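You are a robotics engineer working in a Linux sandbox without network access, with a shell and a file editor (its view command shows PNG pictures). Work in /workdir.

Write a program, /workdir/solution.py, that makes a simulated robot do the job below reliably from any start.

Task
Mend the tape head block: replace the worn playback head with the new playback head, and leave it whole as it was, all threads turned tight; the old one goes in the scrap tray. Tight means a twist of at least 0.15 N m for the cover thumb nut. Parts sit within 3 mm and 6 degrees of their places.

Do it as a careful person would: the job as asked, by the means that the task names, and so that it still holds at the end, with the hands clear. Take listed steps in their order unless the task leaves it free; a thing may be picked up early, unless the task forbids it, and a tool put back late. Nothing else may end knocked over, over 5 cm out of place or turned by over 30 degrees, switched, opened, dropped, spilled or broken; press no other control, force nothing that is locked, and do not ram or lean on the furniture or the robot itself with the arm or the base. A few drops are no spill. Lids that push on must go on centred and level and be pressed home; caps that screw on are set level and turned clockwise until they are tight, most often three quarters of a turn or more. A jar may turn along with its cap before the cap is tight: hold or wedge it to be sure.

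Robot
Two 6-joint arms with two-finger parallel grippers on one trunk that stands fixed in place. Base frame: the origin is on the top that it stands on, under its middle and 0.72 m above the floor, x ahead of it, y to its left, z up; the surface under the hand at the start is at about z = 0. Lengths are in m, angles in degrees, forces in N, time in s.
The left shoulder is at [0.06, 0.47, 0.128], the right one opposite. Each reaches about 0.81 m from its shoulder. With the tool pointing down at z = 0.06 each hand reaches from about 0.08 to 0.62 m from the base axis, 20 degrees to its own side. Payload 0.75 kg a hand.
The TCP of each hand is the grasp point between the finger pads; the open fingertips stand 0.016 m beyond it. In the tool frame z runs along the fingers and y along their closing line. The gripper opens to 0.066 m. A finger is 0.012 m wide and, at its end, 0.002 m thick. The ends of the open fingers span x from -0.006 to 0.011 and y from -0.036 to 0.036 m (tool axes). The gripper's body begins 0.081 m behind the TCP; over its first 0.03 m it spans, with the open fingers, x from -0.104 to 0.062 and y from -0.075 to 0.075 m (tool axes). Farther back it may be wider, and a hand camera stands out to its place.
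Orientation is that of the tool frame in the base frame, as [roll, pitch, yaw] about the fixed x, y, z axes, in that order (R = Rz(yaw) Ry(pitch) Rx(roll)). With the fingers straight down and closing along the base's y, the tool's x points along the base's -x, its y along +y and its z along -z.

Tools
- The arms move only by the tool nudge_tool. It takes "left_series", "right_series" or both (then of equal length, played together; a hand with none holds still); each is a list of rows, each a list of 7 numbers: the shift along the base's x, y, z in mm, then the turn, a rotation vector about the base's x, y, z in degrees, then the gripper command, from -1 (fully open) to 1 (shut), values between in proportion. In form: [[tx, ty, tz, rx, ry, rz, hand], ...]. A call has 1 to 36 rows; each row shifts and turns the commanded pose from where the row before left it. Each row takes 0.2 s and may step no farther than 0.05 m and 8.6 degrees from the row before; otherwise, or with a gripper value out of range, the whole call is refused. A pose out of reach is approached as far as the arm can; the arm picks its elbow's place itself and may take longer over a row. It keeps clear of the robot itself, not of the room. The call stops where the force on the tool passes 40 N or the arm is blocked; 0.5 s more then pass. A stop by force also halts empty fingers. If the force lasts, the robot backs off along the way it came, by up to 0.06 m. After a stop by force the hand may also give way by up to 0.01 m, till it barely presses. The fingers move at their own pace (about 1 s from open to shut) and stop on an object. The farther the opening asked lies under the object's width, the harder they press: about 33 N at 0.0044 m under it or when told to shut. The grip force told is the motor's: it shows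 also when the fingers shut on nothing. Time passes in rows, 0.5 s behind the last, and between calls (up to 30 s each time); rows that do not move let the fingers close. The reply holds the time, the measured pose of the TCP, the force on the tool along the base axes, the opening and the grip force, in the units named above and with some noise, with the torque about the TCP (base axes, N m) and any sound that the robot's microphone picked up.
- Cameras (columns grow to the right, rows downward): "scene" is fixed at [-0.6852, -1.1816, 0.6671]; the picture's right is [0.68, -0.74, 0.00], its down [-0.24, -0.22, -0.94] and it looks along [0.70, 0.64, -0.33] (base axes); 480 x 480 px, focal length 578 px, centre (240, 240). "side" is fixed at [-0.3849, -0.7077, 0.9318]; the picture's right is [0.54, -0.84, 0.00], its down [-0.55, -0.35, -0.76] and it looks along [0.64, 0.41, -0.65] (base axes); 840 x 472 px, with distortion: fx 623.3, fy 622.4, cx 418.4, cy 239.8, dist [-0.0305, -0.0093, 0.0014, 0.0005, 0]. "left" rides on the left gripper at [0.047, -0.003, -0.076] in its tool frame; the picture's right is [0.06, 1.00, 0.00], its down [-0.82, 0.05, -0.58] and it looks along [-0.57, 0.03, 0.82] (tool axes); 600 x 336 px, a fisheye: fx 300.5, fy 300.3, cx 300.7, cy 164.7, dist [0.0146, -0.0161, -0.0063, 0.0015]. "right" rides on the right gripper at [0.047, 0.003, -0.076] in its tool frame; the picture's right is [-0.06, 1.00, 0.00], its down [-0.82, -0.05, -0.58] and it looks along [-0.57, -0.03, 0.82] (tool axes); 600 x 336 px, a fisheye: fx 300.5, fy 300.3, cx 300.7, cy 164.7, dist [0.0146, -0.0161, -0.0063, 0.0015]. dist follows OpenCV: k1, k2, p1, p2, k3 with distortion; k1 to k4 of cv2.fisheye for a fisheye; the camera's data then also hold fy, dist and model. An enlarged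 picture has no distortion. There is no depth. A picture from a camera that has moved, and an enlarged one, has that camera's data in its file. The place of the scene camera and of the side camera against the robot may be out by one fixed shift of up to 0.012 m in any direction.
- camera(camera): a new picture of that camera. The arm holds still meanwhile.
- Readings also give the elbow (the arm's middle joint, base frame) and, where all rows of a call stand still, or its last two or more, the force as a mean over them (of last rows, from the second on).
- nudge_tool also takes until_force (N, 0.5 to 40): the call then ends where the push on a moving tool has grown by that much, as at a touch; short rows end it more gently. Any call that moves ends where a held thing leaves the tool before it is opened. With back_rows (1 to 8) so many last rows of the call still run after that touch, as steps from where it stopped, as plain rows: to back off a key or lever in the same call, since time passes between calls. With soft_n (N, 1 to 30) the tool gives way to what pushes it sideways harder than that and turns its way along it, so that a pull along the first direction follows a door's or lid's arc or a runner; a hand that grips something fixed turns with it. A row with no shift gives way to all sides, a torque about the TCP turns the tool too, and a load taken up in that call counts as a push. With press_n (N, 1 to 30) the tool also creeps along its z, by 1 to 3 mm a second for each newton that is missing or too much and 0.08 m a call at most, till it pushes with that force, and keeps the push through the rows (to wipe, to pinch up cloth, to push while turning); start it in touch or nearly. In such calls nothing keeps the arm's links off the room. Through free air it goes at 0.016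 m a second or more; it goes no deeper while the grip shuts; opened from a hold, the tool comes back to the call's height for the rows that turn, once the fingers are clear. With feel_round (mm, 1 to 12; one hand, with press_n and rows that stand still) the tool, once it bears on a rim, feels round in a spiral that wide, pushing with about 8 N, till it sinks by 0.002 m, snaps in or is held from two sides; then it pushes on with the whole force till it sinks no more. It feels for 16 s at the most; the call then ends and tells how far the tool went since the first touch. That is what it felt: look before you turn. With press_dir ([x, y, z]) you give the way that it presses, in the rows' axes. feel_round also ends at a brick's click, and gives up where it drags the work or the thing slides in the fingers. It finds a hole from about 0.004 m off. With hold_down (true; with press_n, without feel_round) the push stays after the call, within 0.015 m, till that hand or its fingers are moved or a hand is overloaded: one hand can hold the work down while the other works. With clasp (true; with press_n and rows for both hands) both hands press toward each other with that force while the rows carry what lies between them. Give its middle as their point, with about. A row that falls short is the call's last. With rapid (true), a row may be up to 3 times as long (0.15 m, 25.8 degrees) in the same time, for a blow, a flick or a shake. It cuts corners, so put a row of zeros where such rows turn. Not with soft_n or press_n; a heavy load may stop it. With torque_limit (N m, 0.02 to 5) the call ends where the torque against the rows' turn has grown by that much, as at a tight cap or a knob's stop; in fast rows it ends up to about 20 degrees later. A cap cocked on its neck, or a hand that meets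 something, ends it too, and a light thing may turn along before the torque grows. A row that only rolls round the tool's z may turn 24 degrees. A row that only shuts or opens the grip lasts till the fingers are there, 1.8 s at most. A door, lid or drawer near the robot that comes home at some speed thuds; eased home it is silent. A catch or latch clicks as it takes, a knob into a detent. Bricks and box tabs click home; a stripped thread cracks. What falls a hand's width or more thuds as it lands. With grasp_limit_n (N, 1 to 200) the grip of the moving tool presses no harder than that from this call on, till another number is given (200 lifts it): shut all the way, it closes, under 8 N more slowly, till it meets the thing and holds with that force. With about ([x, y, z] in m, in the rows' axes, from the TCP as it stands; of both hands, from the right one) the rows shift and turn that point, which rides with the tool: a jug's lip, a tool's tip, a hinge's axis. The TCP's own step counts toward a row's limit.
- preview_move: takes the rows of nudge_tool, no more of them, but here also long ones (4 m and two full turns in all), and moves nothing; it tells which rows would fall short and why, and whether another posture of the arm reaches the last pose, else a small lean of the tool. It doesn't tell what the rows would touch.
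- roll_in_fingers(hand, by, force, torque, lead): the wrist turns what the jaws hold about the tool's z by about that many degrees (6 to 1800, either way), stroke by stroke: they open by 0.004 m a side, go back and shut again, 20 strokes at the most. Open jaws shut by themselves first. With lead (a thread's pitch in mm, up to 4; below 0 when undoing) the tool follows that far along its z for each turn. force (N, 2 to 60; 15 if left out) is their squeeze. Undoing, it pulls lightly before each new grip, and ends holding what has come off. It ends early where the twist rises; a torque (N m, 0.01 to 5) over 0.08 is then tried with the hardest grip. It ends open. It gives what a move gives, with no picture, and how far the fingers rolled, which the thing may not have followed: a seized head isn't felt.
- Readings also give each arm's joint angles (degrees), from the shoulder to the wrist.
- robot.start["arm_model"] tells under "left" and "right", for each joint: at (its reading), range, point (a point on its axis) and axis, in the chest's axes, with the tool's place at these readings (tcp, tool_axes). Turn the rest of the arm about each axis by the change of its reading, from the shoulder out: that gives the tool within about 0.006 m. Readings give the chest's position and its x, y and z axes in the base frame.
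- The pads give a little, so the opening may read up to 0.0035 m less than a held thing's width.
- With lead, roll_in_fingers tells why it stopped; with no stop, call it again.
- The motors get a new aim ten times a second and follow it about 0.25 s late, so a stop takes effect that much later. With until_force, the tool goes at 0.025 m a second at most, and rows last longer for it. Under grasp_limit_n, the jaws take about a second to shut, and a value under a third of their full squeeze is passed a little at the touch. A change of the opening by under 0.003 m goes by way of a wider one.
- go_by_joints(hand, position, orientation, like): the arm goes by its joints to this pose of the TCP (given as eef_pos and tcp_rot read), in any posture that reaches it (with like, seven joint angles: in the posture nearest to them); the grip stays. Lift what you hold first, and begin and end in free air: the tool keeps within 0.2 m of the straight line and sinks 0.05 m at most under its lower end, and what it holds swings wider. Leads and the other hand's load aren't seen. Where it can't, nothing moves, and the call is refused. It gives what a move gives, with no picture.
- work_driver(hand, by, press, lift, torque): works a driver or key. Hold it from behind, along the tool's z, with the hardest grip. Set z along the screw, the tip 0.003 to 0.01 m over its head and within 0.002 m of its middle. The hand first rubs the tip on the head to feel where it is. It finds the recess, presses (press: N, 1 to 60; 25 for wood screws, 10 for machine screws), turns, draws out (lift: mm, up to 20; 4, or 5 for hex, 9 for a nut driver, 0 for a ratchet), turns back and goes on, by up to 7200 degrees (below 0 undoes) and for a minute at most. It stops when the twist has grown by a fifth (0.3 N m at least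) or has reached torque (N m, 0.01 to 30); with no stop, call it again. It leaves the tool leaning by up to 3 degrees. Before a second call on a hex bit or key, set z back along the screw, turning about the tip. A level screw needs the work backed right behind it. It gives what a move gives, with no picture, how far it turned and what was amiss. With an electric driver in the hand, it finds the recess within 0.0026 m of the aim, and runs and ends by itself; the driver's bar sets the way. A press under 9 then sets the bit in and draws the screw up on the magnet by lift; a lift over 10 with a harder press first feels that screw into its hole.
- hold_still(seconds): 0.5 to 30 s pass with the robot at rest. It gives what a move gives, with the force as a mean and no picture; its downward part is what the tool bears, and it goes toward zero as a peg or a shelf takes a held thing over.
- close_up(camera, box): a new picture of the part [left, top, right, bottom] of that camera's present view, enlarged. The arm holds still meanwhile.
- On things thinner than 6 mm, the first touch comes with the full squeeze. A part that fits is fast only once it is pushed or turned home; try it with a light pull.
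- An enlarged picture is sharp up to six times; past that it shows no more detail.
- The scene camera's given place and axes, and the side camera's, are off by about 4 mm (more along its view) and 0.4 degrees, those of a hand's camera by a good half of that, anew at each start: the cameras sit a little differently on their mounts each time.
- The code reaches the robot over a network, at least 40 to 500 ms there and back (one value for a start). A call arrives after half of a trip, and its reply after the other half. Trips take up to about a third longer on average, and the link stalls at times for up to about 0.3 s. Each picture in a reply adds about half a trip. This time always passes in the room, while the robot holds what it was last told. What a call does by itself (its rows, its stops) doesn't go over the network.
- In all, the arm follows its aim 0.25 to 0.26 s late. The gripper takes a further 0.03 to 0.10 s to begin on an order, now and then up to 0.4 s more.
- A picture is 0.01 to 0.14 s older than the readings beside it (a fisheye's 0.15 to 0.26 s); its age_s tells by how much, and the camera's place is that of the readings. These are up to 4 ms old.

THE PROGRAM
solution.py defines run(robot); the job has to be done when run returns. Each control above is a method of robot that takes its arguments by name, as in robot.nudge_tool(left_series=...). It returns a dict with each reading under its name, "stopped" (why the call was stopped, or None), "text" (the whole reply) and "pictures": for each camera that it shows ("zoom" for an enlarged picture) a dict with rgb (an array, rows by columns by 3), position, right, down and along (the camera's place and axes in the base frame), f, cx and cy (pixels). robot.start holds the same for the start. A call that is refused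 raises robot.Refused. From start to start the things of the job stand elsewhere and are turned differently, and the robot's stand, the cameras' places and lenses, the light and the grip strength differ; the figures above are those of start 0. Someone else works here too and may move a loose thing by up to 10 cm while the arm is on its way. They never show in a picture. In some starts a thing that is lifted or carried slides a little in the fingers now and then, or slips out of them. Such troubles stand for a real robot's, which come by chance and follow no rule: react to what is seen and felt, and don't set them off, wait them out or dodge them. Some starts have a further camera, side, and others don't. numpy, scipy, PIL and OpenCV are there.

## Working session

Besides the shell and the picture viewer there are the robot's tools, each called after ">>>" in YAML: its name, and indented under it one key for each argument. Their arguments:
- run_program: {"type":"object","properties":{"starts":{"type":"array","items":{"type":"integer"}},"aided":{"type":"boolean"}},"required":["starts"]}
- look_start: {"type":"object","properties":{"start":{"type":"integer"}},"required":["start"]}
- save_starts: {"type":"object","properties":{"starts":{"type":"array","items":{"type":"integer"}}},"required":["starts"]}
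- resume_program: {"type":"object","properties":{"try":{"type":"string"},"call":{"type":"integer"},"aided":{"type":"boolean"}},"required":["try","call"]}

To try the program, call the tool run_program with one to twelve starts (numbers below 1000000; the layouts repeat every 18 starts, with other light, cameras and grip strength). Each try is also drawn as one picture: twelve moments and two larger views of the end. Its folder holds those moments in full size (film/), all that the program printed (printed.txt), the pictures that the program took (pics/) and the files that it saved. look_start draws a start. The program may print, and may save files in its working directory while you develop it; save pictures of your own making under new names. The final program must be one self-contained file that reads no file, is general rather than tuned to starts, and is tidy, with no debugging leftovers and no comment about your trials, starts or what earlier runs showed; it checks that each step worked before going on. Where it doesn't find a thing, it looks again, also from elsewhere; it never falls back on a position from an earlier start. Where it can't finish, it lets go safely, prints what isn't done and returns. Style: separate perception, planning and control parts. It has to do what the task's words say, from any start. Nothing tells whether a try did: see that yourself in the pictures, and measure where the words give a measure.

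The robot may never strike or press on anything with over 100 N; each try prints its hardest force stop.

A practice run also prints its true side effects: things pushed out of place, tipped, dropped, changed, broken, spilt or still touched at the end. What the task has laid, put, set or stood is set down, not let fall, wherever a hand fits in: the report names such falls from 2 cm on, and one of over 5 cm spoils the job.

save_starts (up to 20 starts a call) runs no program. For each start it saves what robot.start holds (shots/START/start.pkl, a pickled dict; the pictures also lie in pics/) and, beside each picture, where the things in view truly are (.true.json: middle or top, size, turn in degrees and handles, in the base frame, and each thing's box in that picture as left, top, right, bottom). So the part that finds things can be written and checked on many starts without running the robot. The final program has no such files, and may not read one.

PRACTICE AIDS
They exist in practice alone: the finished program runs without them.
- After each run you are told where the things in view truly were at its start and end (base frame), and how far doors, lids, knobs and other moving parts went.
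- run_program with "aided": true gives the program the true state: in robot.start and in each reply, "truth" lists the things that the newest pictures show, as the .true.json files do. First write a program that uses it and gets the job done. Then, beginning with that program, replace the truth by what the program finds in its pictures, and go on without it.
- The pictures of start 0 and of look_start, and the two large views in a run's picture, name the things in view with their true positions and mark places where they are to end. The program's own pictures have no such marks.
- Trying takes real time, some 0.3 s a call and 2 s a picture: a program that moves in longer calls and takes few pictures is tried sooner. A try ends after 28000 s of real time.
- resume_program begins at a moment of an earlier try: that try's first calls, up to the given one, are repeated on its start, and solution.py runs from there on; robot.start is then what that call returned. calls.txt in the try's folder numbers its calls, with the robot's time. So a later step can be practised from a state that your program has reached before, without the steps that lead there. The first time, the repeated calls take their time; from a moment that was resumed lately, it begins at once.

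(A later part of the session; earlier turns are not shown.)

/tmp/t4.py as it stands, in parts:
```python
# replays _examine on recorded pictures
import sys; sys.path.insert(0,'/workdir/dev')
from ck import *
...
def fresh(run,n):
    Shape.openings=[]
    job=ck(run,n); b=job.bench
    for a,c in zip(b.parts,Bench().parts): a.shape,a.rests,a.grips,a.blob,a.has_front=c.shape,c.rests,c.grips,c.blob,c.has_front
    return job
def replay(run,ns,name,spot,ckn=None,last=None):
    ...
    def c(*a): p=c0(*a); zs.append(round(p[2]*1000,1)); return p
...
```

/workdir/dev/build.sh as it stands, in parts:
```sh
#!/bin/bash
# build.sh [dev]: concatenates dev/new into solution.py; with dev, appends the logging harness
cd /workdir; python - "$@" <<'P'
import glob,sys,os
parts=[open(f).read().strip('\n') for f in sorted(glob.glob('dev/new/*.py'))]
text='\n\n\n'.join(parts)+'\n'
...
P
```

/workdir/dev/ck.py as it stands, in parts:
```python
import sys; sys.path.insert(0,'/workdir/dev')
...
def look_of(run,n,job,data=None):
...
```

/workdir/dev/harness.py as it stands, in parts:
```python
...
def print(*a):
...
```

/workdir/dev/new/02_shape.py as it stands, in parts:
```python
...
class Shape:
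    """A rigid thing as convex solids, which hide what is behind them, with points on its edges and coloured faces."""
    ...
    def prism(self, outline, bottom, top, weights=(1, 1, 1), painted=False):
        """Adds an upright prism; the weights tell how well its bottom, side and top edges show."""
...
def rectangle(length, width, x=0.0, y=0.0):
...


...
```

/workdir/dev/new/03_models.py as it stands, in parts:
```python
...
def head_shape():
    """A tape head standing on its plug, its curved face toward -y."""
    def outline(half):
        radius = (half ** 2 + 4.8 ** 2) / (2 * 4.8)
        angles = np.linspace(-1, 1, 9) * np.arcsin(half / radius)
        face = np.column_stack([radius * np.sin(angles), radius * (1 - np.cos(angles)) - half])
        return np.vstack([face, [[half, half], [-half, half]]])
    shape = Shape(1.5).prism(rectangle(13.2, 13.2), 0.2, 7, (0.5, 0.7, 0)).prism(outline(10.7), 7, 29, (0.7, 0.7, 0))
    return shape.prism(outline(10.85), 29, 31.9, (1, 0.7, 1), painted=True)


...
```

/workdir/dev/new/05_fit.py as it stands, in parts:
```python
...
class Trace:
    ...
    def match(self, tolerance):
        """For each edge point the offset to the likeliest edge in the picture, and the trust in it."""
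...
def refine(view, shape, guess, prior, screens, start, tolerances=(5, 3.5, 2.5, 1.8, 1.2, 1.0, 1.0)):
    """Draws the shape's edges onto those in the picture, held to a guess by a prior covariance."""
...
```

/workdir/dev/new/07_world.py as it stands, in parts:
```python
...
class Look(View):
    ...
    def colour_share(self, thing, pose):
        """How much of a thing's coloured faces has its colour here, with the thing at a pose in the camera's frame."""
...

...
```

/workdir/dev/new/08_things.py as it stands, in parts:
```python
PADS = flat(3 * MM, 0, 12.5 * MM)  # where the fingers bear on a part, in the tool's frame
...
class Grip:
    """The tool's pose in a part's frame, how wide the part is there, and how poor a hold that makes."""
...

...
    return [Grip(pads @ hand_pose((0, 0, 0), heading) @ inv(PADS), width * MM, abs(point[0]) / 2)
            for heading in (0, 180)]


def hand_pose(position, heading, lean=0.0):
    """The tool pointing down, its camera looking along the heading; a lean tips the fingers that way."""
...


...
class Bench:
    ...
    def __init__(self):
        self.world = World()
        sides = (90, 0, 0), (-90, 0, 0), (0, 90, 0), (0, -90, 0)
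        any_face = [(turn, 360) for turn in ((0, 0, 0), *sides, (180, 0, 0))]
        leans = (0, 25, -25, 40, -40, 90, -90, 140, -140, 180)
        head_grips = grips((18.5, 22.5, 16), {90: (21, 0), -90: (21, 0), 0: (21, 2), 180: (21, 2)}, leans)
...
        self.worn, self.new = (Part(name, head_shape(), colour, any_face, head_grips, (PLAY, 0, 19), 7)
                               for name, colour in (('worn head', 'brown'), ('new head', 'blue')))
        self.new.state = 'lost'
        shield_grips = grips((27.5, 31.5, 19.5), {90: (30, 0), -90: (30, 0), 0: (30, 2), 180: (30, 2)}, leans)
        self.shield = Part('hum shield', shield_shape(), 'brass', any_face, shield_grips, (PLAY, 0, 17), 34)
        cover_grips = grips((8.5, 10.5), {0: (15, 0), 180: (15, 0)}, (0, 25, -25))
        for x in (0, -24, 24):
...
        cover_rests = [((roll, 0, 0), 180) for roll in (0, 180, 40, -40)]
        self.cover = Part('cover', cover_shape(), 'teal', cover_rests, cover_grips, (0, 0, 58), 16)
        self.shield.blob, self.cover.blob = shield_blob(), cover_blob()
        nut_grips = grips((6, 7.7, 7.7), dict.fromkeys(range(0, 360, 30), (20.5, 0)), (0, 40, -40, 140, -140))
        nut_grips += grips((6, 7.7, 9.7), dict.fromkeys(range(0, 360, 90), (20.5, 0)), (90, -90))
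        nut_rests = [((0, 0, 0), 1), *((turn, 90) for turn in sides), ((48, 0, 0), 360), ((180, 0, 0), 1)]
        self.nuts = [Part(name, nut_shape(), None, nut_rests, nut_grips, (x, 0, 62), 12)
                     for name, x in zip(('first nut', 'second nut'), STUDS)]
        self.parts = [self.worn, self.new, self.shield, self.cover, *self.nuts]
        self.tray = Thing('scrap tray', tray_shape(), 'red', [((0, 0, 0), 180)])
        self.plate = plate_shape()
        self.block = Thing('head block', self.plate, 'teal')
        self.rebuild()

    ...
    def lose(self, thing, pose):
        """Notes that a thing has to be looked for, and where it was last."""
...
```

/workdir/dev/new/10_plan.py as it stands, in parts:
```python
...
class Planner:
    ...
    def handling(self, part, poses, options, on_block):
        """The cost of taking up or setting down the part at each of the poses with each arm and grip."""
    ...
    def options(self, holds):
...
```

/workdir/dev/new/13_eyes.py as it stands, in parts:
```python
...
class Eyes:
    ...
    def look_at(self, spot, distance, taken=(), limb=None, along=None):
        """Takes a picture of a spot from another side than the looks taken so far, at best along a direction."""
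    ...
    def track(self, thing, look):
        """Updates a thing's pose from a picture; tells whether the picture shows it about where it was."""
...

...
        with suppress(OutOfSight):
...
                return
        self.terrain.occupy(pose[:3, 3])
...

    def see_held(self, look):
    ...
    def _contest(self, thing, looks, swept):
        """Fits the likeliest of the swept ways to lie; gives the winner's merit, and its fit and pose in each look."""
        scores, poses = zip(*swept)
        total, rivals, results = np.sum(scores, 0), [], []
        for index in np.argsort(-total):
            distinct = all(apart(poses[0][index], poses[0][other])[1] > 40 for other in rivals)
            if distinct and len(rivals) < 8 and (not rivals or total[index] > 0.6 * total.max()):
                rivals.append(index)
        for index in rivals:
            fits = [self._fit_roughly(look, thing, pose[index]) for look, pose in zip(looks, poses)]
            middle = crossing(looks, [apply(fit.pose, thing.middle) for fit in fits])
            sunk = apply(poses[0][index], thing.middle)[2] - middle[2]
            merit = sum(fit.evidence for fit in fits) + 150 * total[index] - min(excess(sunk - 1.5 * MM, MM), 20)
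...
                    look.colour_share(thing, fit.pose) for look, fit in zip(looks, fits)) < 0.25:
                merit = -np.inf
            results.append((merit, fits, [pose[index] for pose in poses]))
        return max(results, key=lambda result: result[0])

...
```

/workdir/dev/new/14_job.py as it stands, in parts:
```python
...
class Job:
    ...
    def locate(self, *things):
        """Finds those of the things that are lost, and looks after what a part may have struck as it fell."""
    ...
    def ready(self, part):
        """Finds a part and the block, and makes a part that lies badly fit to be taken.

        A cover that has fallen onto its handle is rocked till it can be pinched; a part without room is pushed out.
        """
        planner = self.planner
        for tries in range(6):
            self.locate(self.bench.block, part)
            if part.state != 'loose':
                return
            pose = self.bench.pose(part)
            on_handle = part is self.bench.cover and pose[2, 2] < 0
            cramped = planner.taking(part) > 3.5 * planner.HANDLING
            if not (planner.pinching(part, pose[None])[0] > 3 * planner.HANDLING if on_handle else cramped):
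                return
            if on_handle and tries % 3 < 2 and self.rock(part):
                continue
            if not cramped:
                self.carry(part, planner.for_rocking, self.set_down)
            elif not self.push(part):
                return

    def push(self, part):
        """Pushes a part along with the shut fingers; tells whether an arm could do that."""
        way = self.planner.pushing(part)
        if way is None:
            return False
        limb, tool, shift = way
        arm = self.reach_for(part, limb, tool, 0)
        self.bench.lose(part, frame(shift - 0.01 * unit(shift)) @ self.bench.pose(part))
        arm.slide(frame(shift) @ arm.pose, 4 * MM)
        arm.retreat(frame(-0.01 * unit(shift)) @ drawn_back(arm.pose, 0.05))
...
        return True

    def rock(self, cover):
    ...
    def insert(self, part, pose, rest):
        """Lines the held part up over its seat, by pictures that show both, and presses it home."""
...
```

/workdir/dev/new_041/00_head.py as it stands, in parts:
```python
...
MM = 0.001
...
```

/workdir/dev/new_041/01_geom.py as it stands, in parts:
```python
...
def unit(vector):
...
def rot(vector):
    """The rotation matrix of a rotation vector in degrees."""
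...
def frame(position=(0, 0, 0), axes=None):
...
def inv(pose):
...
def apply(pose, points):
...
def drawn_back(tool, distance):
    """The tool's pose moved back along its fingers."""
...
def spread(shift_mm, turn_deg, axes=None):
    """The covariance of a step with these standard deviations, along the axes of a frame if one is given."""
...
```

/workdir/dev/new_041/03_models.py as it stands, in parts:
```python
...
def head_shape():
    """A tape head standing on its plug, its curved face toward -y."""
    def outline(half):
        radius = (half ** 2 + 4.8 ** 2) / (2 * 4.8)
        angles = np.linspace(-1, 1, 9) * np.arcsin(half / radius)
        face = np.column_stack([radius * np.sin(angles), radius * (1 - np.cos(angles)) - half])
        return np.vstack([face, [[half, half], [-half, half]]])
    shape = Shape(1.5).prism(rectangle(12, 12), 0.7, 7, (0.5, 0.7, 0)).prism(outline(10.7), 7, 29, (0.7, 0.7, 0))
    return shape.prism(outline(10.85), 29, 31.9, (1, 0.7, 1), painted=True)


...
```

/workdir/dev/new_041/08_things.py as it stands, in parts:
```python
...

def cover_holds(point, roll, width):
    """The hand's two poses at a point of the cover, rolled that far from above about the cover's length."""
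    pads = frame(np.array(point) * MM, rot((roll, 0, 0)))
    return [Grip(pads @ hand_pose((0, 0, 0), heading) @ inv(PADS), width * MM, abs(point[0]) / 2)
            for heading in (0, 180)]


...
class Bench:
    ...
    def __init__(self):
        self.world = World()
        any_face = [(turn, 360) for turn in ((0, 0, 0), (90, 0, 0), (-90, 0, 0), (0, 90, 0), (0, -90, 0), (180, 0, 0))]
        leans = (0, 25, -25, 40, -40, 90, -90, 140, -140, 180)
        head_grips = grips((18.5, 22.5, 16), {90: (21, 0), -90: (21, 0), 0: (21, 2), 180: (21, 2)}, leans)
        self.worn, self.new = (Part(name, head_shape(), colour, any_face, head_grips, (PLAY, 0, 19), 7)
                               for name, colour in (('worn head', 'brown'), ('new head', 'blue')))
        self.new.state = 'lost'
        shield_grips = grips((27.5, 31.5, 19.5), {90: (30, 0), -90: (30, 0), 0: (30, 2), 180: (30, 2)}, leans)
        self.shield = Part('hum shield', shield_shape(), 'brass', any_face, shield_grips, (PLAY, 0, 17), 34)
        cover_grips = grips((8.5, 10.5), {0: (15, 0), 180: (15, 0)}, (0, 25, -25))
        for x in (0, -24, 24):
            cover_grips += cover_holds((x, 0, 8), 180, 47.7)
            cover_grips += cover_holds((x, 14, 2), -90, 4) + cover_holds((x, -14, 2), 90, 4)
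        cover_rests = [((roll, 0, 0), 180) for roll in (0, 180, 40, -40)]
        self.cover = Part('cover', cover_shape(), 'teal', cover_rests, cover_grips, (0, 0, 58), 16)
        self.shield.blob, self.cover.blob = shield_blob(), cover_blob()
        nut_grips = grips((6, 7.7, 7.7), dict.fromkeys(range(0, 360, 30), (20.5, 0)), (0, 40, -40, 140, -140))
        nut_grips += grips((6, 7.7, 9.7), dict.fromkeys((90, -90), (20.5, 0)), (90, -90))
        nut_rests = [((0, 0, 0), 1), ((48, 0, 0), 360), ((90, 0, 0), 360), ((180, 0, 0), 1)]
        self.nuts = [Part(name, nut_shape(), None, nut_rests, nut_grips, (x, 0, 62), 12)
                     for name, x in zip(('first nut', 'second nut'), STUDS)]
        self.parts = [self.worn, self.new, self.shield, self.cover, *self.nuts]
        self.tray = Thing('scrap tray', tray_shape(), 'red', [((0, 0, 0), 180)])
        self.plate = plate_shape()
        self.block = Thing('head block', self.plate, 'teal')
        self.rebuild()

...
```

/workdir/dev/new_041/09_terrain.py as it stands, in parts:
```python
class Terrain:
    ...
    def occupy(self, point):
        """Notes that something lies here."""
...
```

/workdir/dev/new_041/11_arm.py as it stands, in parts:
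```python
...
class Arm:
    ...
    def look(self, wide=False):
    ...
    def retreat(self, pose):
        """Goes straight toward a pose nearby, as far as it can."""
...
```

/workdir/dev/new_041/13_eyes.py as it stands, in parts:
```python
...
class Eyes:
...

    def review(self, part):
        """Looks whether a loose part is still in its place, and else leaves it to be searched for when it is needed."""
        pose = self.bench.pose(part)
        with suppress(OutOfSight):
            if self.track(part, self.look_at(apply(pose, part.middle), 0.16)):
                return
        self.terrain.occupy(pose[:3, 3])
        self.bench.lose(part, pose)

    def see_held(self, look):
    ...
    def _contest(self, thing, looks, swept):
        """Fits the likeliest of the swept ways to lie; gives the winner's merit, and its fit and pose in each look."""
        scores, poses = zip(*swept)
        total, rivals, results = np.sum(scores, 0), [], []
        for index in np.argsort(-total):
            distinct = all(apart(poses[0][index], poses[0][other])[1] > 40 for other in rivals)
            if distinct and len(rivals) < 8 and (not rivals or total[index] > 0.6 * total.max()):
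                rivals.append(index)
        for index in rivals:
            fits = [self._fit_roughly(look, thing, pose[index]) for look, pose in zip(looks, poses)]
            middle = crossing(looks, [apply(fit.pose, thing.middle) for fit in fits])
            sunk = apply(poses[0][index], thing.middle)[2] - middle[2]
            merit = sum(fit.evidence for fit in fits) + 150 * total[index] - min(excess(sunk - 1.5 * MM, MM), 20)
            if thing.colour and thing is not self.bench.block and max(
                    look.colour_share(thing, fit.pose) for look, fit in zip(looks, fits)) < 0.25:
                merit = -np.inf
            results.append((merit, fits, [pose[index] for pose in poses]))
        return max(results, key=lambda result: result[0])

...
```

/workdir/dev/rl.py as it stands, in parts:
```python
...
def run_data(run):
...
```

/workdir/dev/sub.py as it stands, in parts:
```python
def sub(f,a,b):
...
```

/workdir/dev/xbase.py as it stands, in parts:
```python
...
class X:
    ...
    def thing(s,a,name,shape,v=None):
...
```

View /tmp/a.png

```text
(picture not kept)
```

```bash
cd /workdir; diff -rq dev/new dev/new_041; cat > /tmp/e2.py <<'E'
import sys; sys.path.insert(0,'/workdir/dev')
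from sub import sub
sub('03_models.py',"prism(rectangle(12, 12), 0.7, 7, (0.5, 0.7, 0))","prism(rectangle(13.2, 13.2), 0.2, 7, (0.5, 0.7, 0))")
sub('13_eyes.py',"""            if thing.colour and thing is not self.bench.block and max(
                    look.colour_share(thing, fit.pose) for look, fit in zip(looks, fits)) < 0.25:
                merit = -np.inf
""","""            upturned = poses[0][index][2, 2] < -0.99 and np.median([fit.support for fit in fits]) > 0.5
            if thing.colour and thing is not self.bench.block and not upturned and max(
                    look.colour_share(thing, fit.pose) for look, fit in zip(looks, fits)) < 0.25:
                merit = -np.inf
""")
sub('14_job.py',"""        arm.retreat(frame(-0.01 * unit(shift)) @ drawn_back(arm.pose, 0.05))
        return True
""","""        arm.retreat(frame(-0.01 * unit(shift)) @ drawn_back(arm.pose, 0.05))
        self.eyes.review(self.bench.block)
        return True
""")
sub('14_job.py',"""        for tries in range(6):
            self.locate(part, self.bench.block)
""","""        for tries in range(6):
            self.locate(self.bench.block, part)
""")
sub('13_eyes.py','''    def review(self, part):
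        """Looks whether a loose part is still in its place, and else leaves it to be searched for when it is needed."""
        pose = self.bench.pose(part)
        with suppress(OutOfSight):
            if self.track(part, self.look_at(apply(pose, part.middle), 0.16)):
                return
        self.terrain.occupy(pose[:3, 3])
        self.bench.lose(part, pose)
''','''    def review(self, thing):
        """Looks whether a thing is still in its place, and else leaves it to be searched for when it is needed."""
        pose = self.bench.pose(thing)
        with suppress(OutOfSight):
            if self.track(thing, self.look_at(apply(pose, thing.middle), 0.16)):
                return
        self.terrain.occupy(pose[:3, 3])
        self.bench.lose(thing, pose)
''')
sub('08_things.py','''def cover_holds(point, roll, width):
    """The hand's two poses at a point of the cover, rolled that far from above about the cover's length."""
    pads = frame(np.array(point) * MM, rot((roll, 0, 0)))
    return [Grip(pads @ hand_pose((0, 0, 0), heading) @ inv(PADS), width * MM, abs(point[0]) / 2)
            for heading in (0, 180)]
''','''def grips_at(point, roll, width, yaw=0.0):
    """The hand's two grips at a point of a part, rolled that far from above about x, and then turned about z."""
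    pads = frame(np.array(point) * MM, rot((0, 0, yaw)) @ rot((roll, 0, 0)))
    return [Grip(pads @ hand_pose((0, 0, 0), heading) @ inv(PADS), width * MM, abs(point[0]) / 2)
            for heading in (0, 180)]
''')
sub('08_things.py',"""            cover_grips += cover_holds((x, 0, 8), 180, 47.7)
            cover_grips += cover_holds((x, 14, 2), -90, 4) + cover_holds((x, -14, 2), 90, 4)
""","""            cover_grips += grips_at((x, 0, 8), 180, 47.7)
            cover_grips += grips_at((x, 14, 2), -90, 4) + grips_at((x, -14, 2), 90, 4)
""")
sub('10_plan.py',"cover_holds(","grips_at(")
sub('08_things.py',"""180: (21, 2)}, leans)
        self.worn""","""180: (21, 2)}, leans)
        head_grips += [grip for yaw in range(0, 360, 30) for grip in grips_at((0, 0, 16), 90, 32, yaw)]
        self.worn""")
E
python3 /tmp/e2.py; cat > /tmp/t16.py <<'E'
import sys; sys.path.insert(0,'/tmp')
from t4 import *
for run,ns,spot in [('041_start271',[295,297,299],[354.1,91.9,16]),('041_start276',[298,300,302],[117.2,-80.9,16]),('041_start276',[317,319,321],[138.3,-94.7,16]),('041_start282',[349,351,353],[169.8,-166.7,16]),('041_start282',[368,370,372],[135.5,-202.8,0])]:
    try: job=replay(run,ns,'new head',spot)
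    except KeyError as e: print(run,'no pic',e); continue
    b=job.bench; P=job.planner
    if b.new.state!='loose': continue
    opts=P.options(b.new.grips); c=P.handling(b.new,b.pose(b.new)[None],opts,False)[0]
    print('   ',[(opts[i][0].side,round(opts[i][1].width*1000),round(c[i],1)) for i in np.argsort(c)[:5]])
E
python3 /tmp/t16.py
```

```text
Files dev/new/02_shape.py and dev/new_041/02_shape.py differ
Files dev/new/03_models.py and dev/new_041/03_models.py differ
Files dev/new/05_fit.py and dev/new_041/05_fit.py differ
Files dev/new/07_world.py and dev/new_041/07_world.py differ
Files dev/new/08_things.py and dev/new_041/08_things.py differ
041_start271 new head [295, 297, 299] True [360.  106.7  27.5] [-1.   -0.02 -0.01] 0.59/60 0.59/69 0.58/56 0.66/67 0.48/67 0.50/56 0.65/60 0.59/53 0.48/64 0.56/61 0.45/61 0.38/61 0.42/77 [27.  27.6 26.4 29.1 27.4 26.5 30.3 36.  44.3 44.5 26.8 41.1 26.  29.4 44.7 20.4]
    [('left', 21, np.float64(inf)), ('left', 21, np.float64(inf)), ('left', 21, np.float64(inf)), ('left', 21, np.float64(inf)), ('left', 21, np.float64(inf))]
041_start276 new head [298, 300, 302] True [106.9 -67.5  26.5] [-0.02  1.    0.03] 0.57/71 0.57/71 0.51/50 0.55/73 0.55/75 0.52/46 0.44/73 0.51/78 0.52/61 0.42/81 0.27/95 0.46/40 0.32/68 [27.  30.9 29.  30.8 29.1 42.9 39.  46.2 26.9 25.2 42.6 30.6 29.9 16.5 46.3 50.6]
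    [('left', 21, np.float64(inf)), ('left', 21, np.float64(inf)), ('left', 21, np.float64(inf)), ('left', 21, np.float64(inf)), ('left', 21, np.float64(inf))]
041_start276 new head [317, 319, 321] True [105.  -84.   26.6] [0.   1.   0.02] 0.45/49 0.63/36 0.51/62 0.56/61 0.57/38 0.42/56 0.44/47 0.48/35 0.57/48 0.55/58 0.45/49 0.45/54 0.42/63 [27.4 27.6 31.4 32.5 28.1 32.6 28.1 37.9 29.8 31.1 -1.1 30.7 39.6 31.8 28.7 30.2]
    [('right', 21, np.float64(31.1)), ('right', 21, np.float64(32.0)), ('right', 21, np.float64(36.3)), ('left', 21, np.float64(36.6)), ('right', 21, np.float64(36.7))]
041_start282 new head [349, 351, 353] True [ 179.7 -156.3   26.8] [-1. -0.  0.] 0.37/86 0.39/68 0.63/57 0.54/74 0.28/68 0.58/65 0.44/76 0.36/69 0.47/56 0.42/77 0.39/58 0.59/52 0.41/65 [27.1 27.9 26.5 28.8 28.3 26.7 26.3 28.  24.6 35.8 24.  36.5]
    [('right', 32, np.float64(0.2)), ('right', 32, np.float64(0.6)), ('right', 32, np.float64(0.9)), ('right', 32, np.float64(1.8)), ('right', 32, np.float64(2.0))]
041_start282 new head [368, 370, 372] True [ 135.2 -199.4   32. ] [-0.01  0.03 -1.  ] 0.42/86 0.52/81 0.60/81 0.41/80 0.42/86 0.31/75 0.31/80 0.40/82 0.37/83 0.33/80 0.32/82 0.33/92 0.27/78 [14.5 23.2 16.1 14.  17.1 17.3 21.2 18.9 14.5 11.8 24.6 16.7]
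    [('right', 21, np.float64(1.2)), ('right', 21, np.float64(2.1)), ('right', 21, np.float64(6.2)), ('right', 21, np.float64(6.5)), ('right', 21, np.float64(33.0))]
```

```bash
cd /workdir; cat > /tmp/t17.py <<'E'
import sys,re; sys.path.insert(0,'/tmp')
from t4 import *
items=[]
for run in sorted(glob.glob('/workdir/runs/041*')+glob.glob('/workdir/runs/037*')):
    D=None
    for l in open(run+'/events.txt'):
        m=re.match(r'#(\d+) t\d+ +see (new head|worn head) [lr] True (0\.\d+)/.* up(-?[01]\.\d\d)',l)
        if m and float(m[4])<0.5 and float(m[3])>0.5:
            D=D or run_data(run); n=int(m[1])
            if n not in D[2]: continue
            fs=[x for x in D[1] if x[0]==n and x[1]==n and 300<x[2]<600]
            if len(fs) in (1,2):
                job=fresh(run,n); items.append((look_of(run,n,job,D),fs[-1][4],float(m[4])))
print(len(items),sum(i[2]<-0.5 for i in items))
def shp(w,b,top=7,we=(0.5,0.7,0)):
    def outline(half):
        radius = (half ** 2 + 4.8 ** 2) / (2 * 4.8)
        angles = np.linspace(-1, 1, 9) * np.arcsin(half / radius)
        face = np.column_stack([radius * np.sin(angles), radius * (1 - np.cos(angles)) - half])
        return np.vstack([face, [[half, half], [-half, half]]])
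    shape = Shape(1.5).prism(rectangle(w,w), b, top, we).prism(outline(10.7), top, 29, (0.7, 0.7, 0))
    return shape.prism(outline(10.85), 29, 31.9, (1, 0.7, 1), painted=True)
items=items[::max(1,len(items)//40)]
for w in (11,12,12.6,13.2,14):
    print(w,[round(float(np.mean([refine(l,s,p,spread(1.5,2),(),p,(2,1.4,1,1)).support for l,p,_ in items])),3) for s in (shp(w,-0.5),shp(w,0.2),shp(w,0.7),shp(w,1.3))])
E
time python3 /tmp/t17.py
```

```text
70 2
11 [0.708, 0.711, 0.712, 0.71]
12 [0.705, 0.707, 0.708, 0.706]
12.6 [0.705, 0.707, 0.709, 0.707]
13.2 [0.705, 0.709, 0.711, 0.708]
14 [0.704, 0.708, 0.712, 0.71]
real	0m26.261s
user	0m22.125s
sys	0m4.262s
```

```bash
cd /workdir; sed -i 's/rectangle(13.2, 13.2), 0.2, 7/rectangle(13.2, 13.2), 0.7, 7/' dev/new/03_models.py; awk 'length>120{print FILENAME": "FNR}' dev/new/*.py; cp -r dev/new dev/new_042; dev/build.sh dev; grep -n '^DROPS\|^PATCH' solution.py; python3 -c "import ast;ast.parse(open('solution.py').read())"
```

```text
2576 lines
2471:DROPS={}
2472:PATCH=''
```

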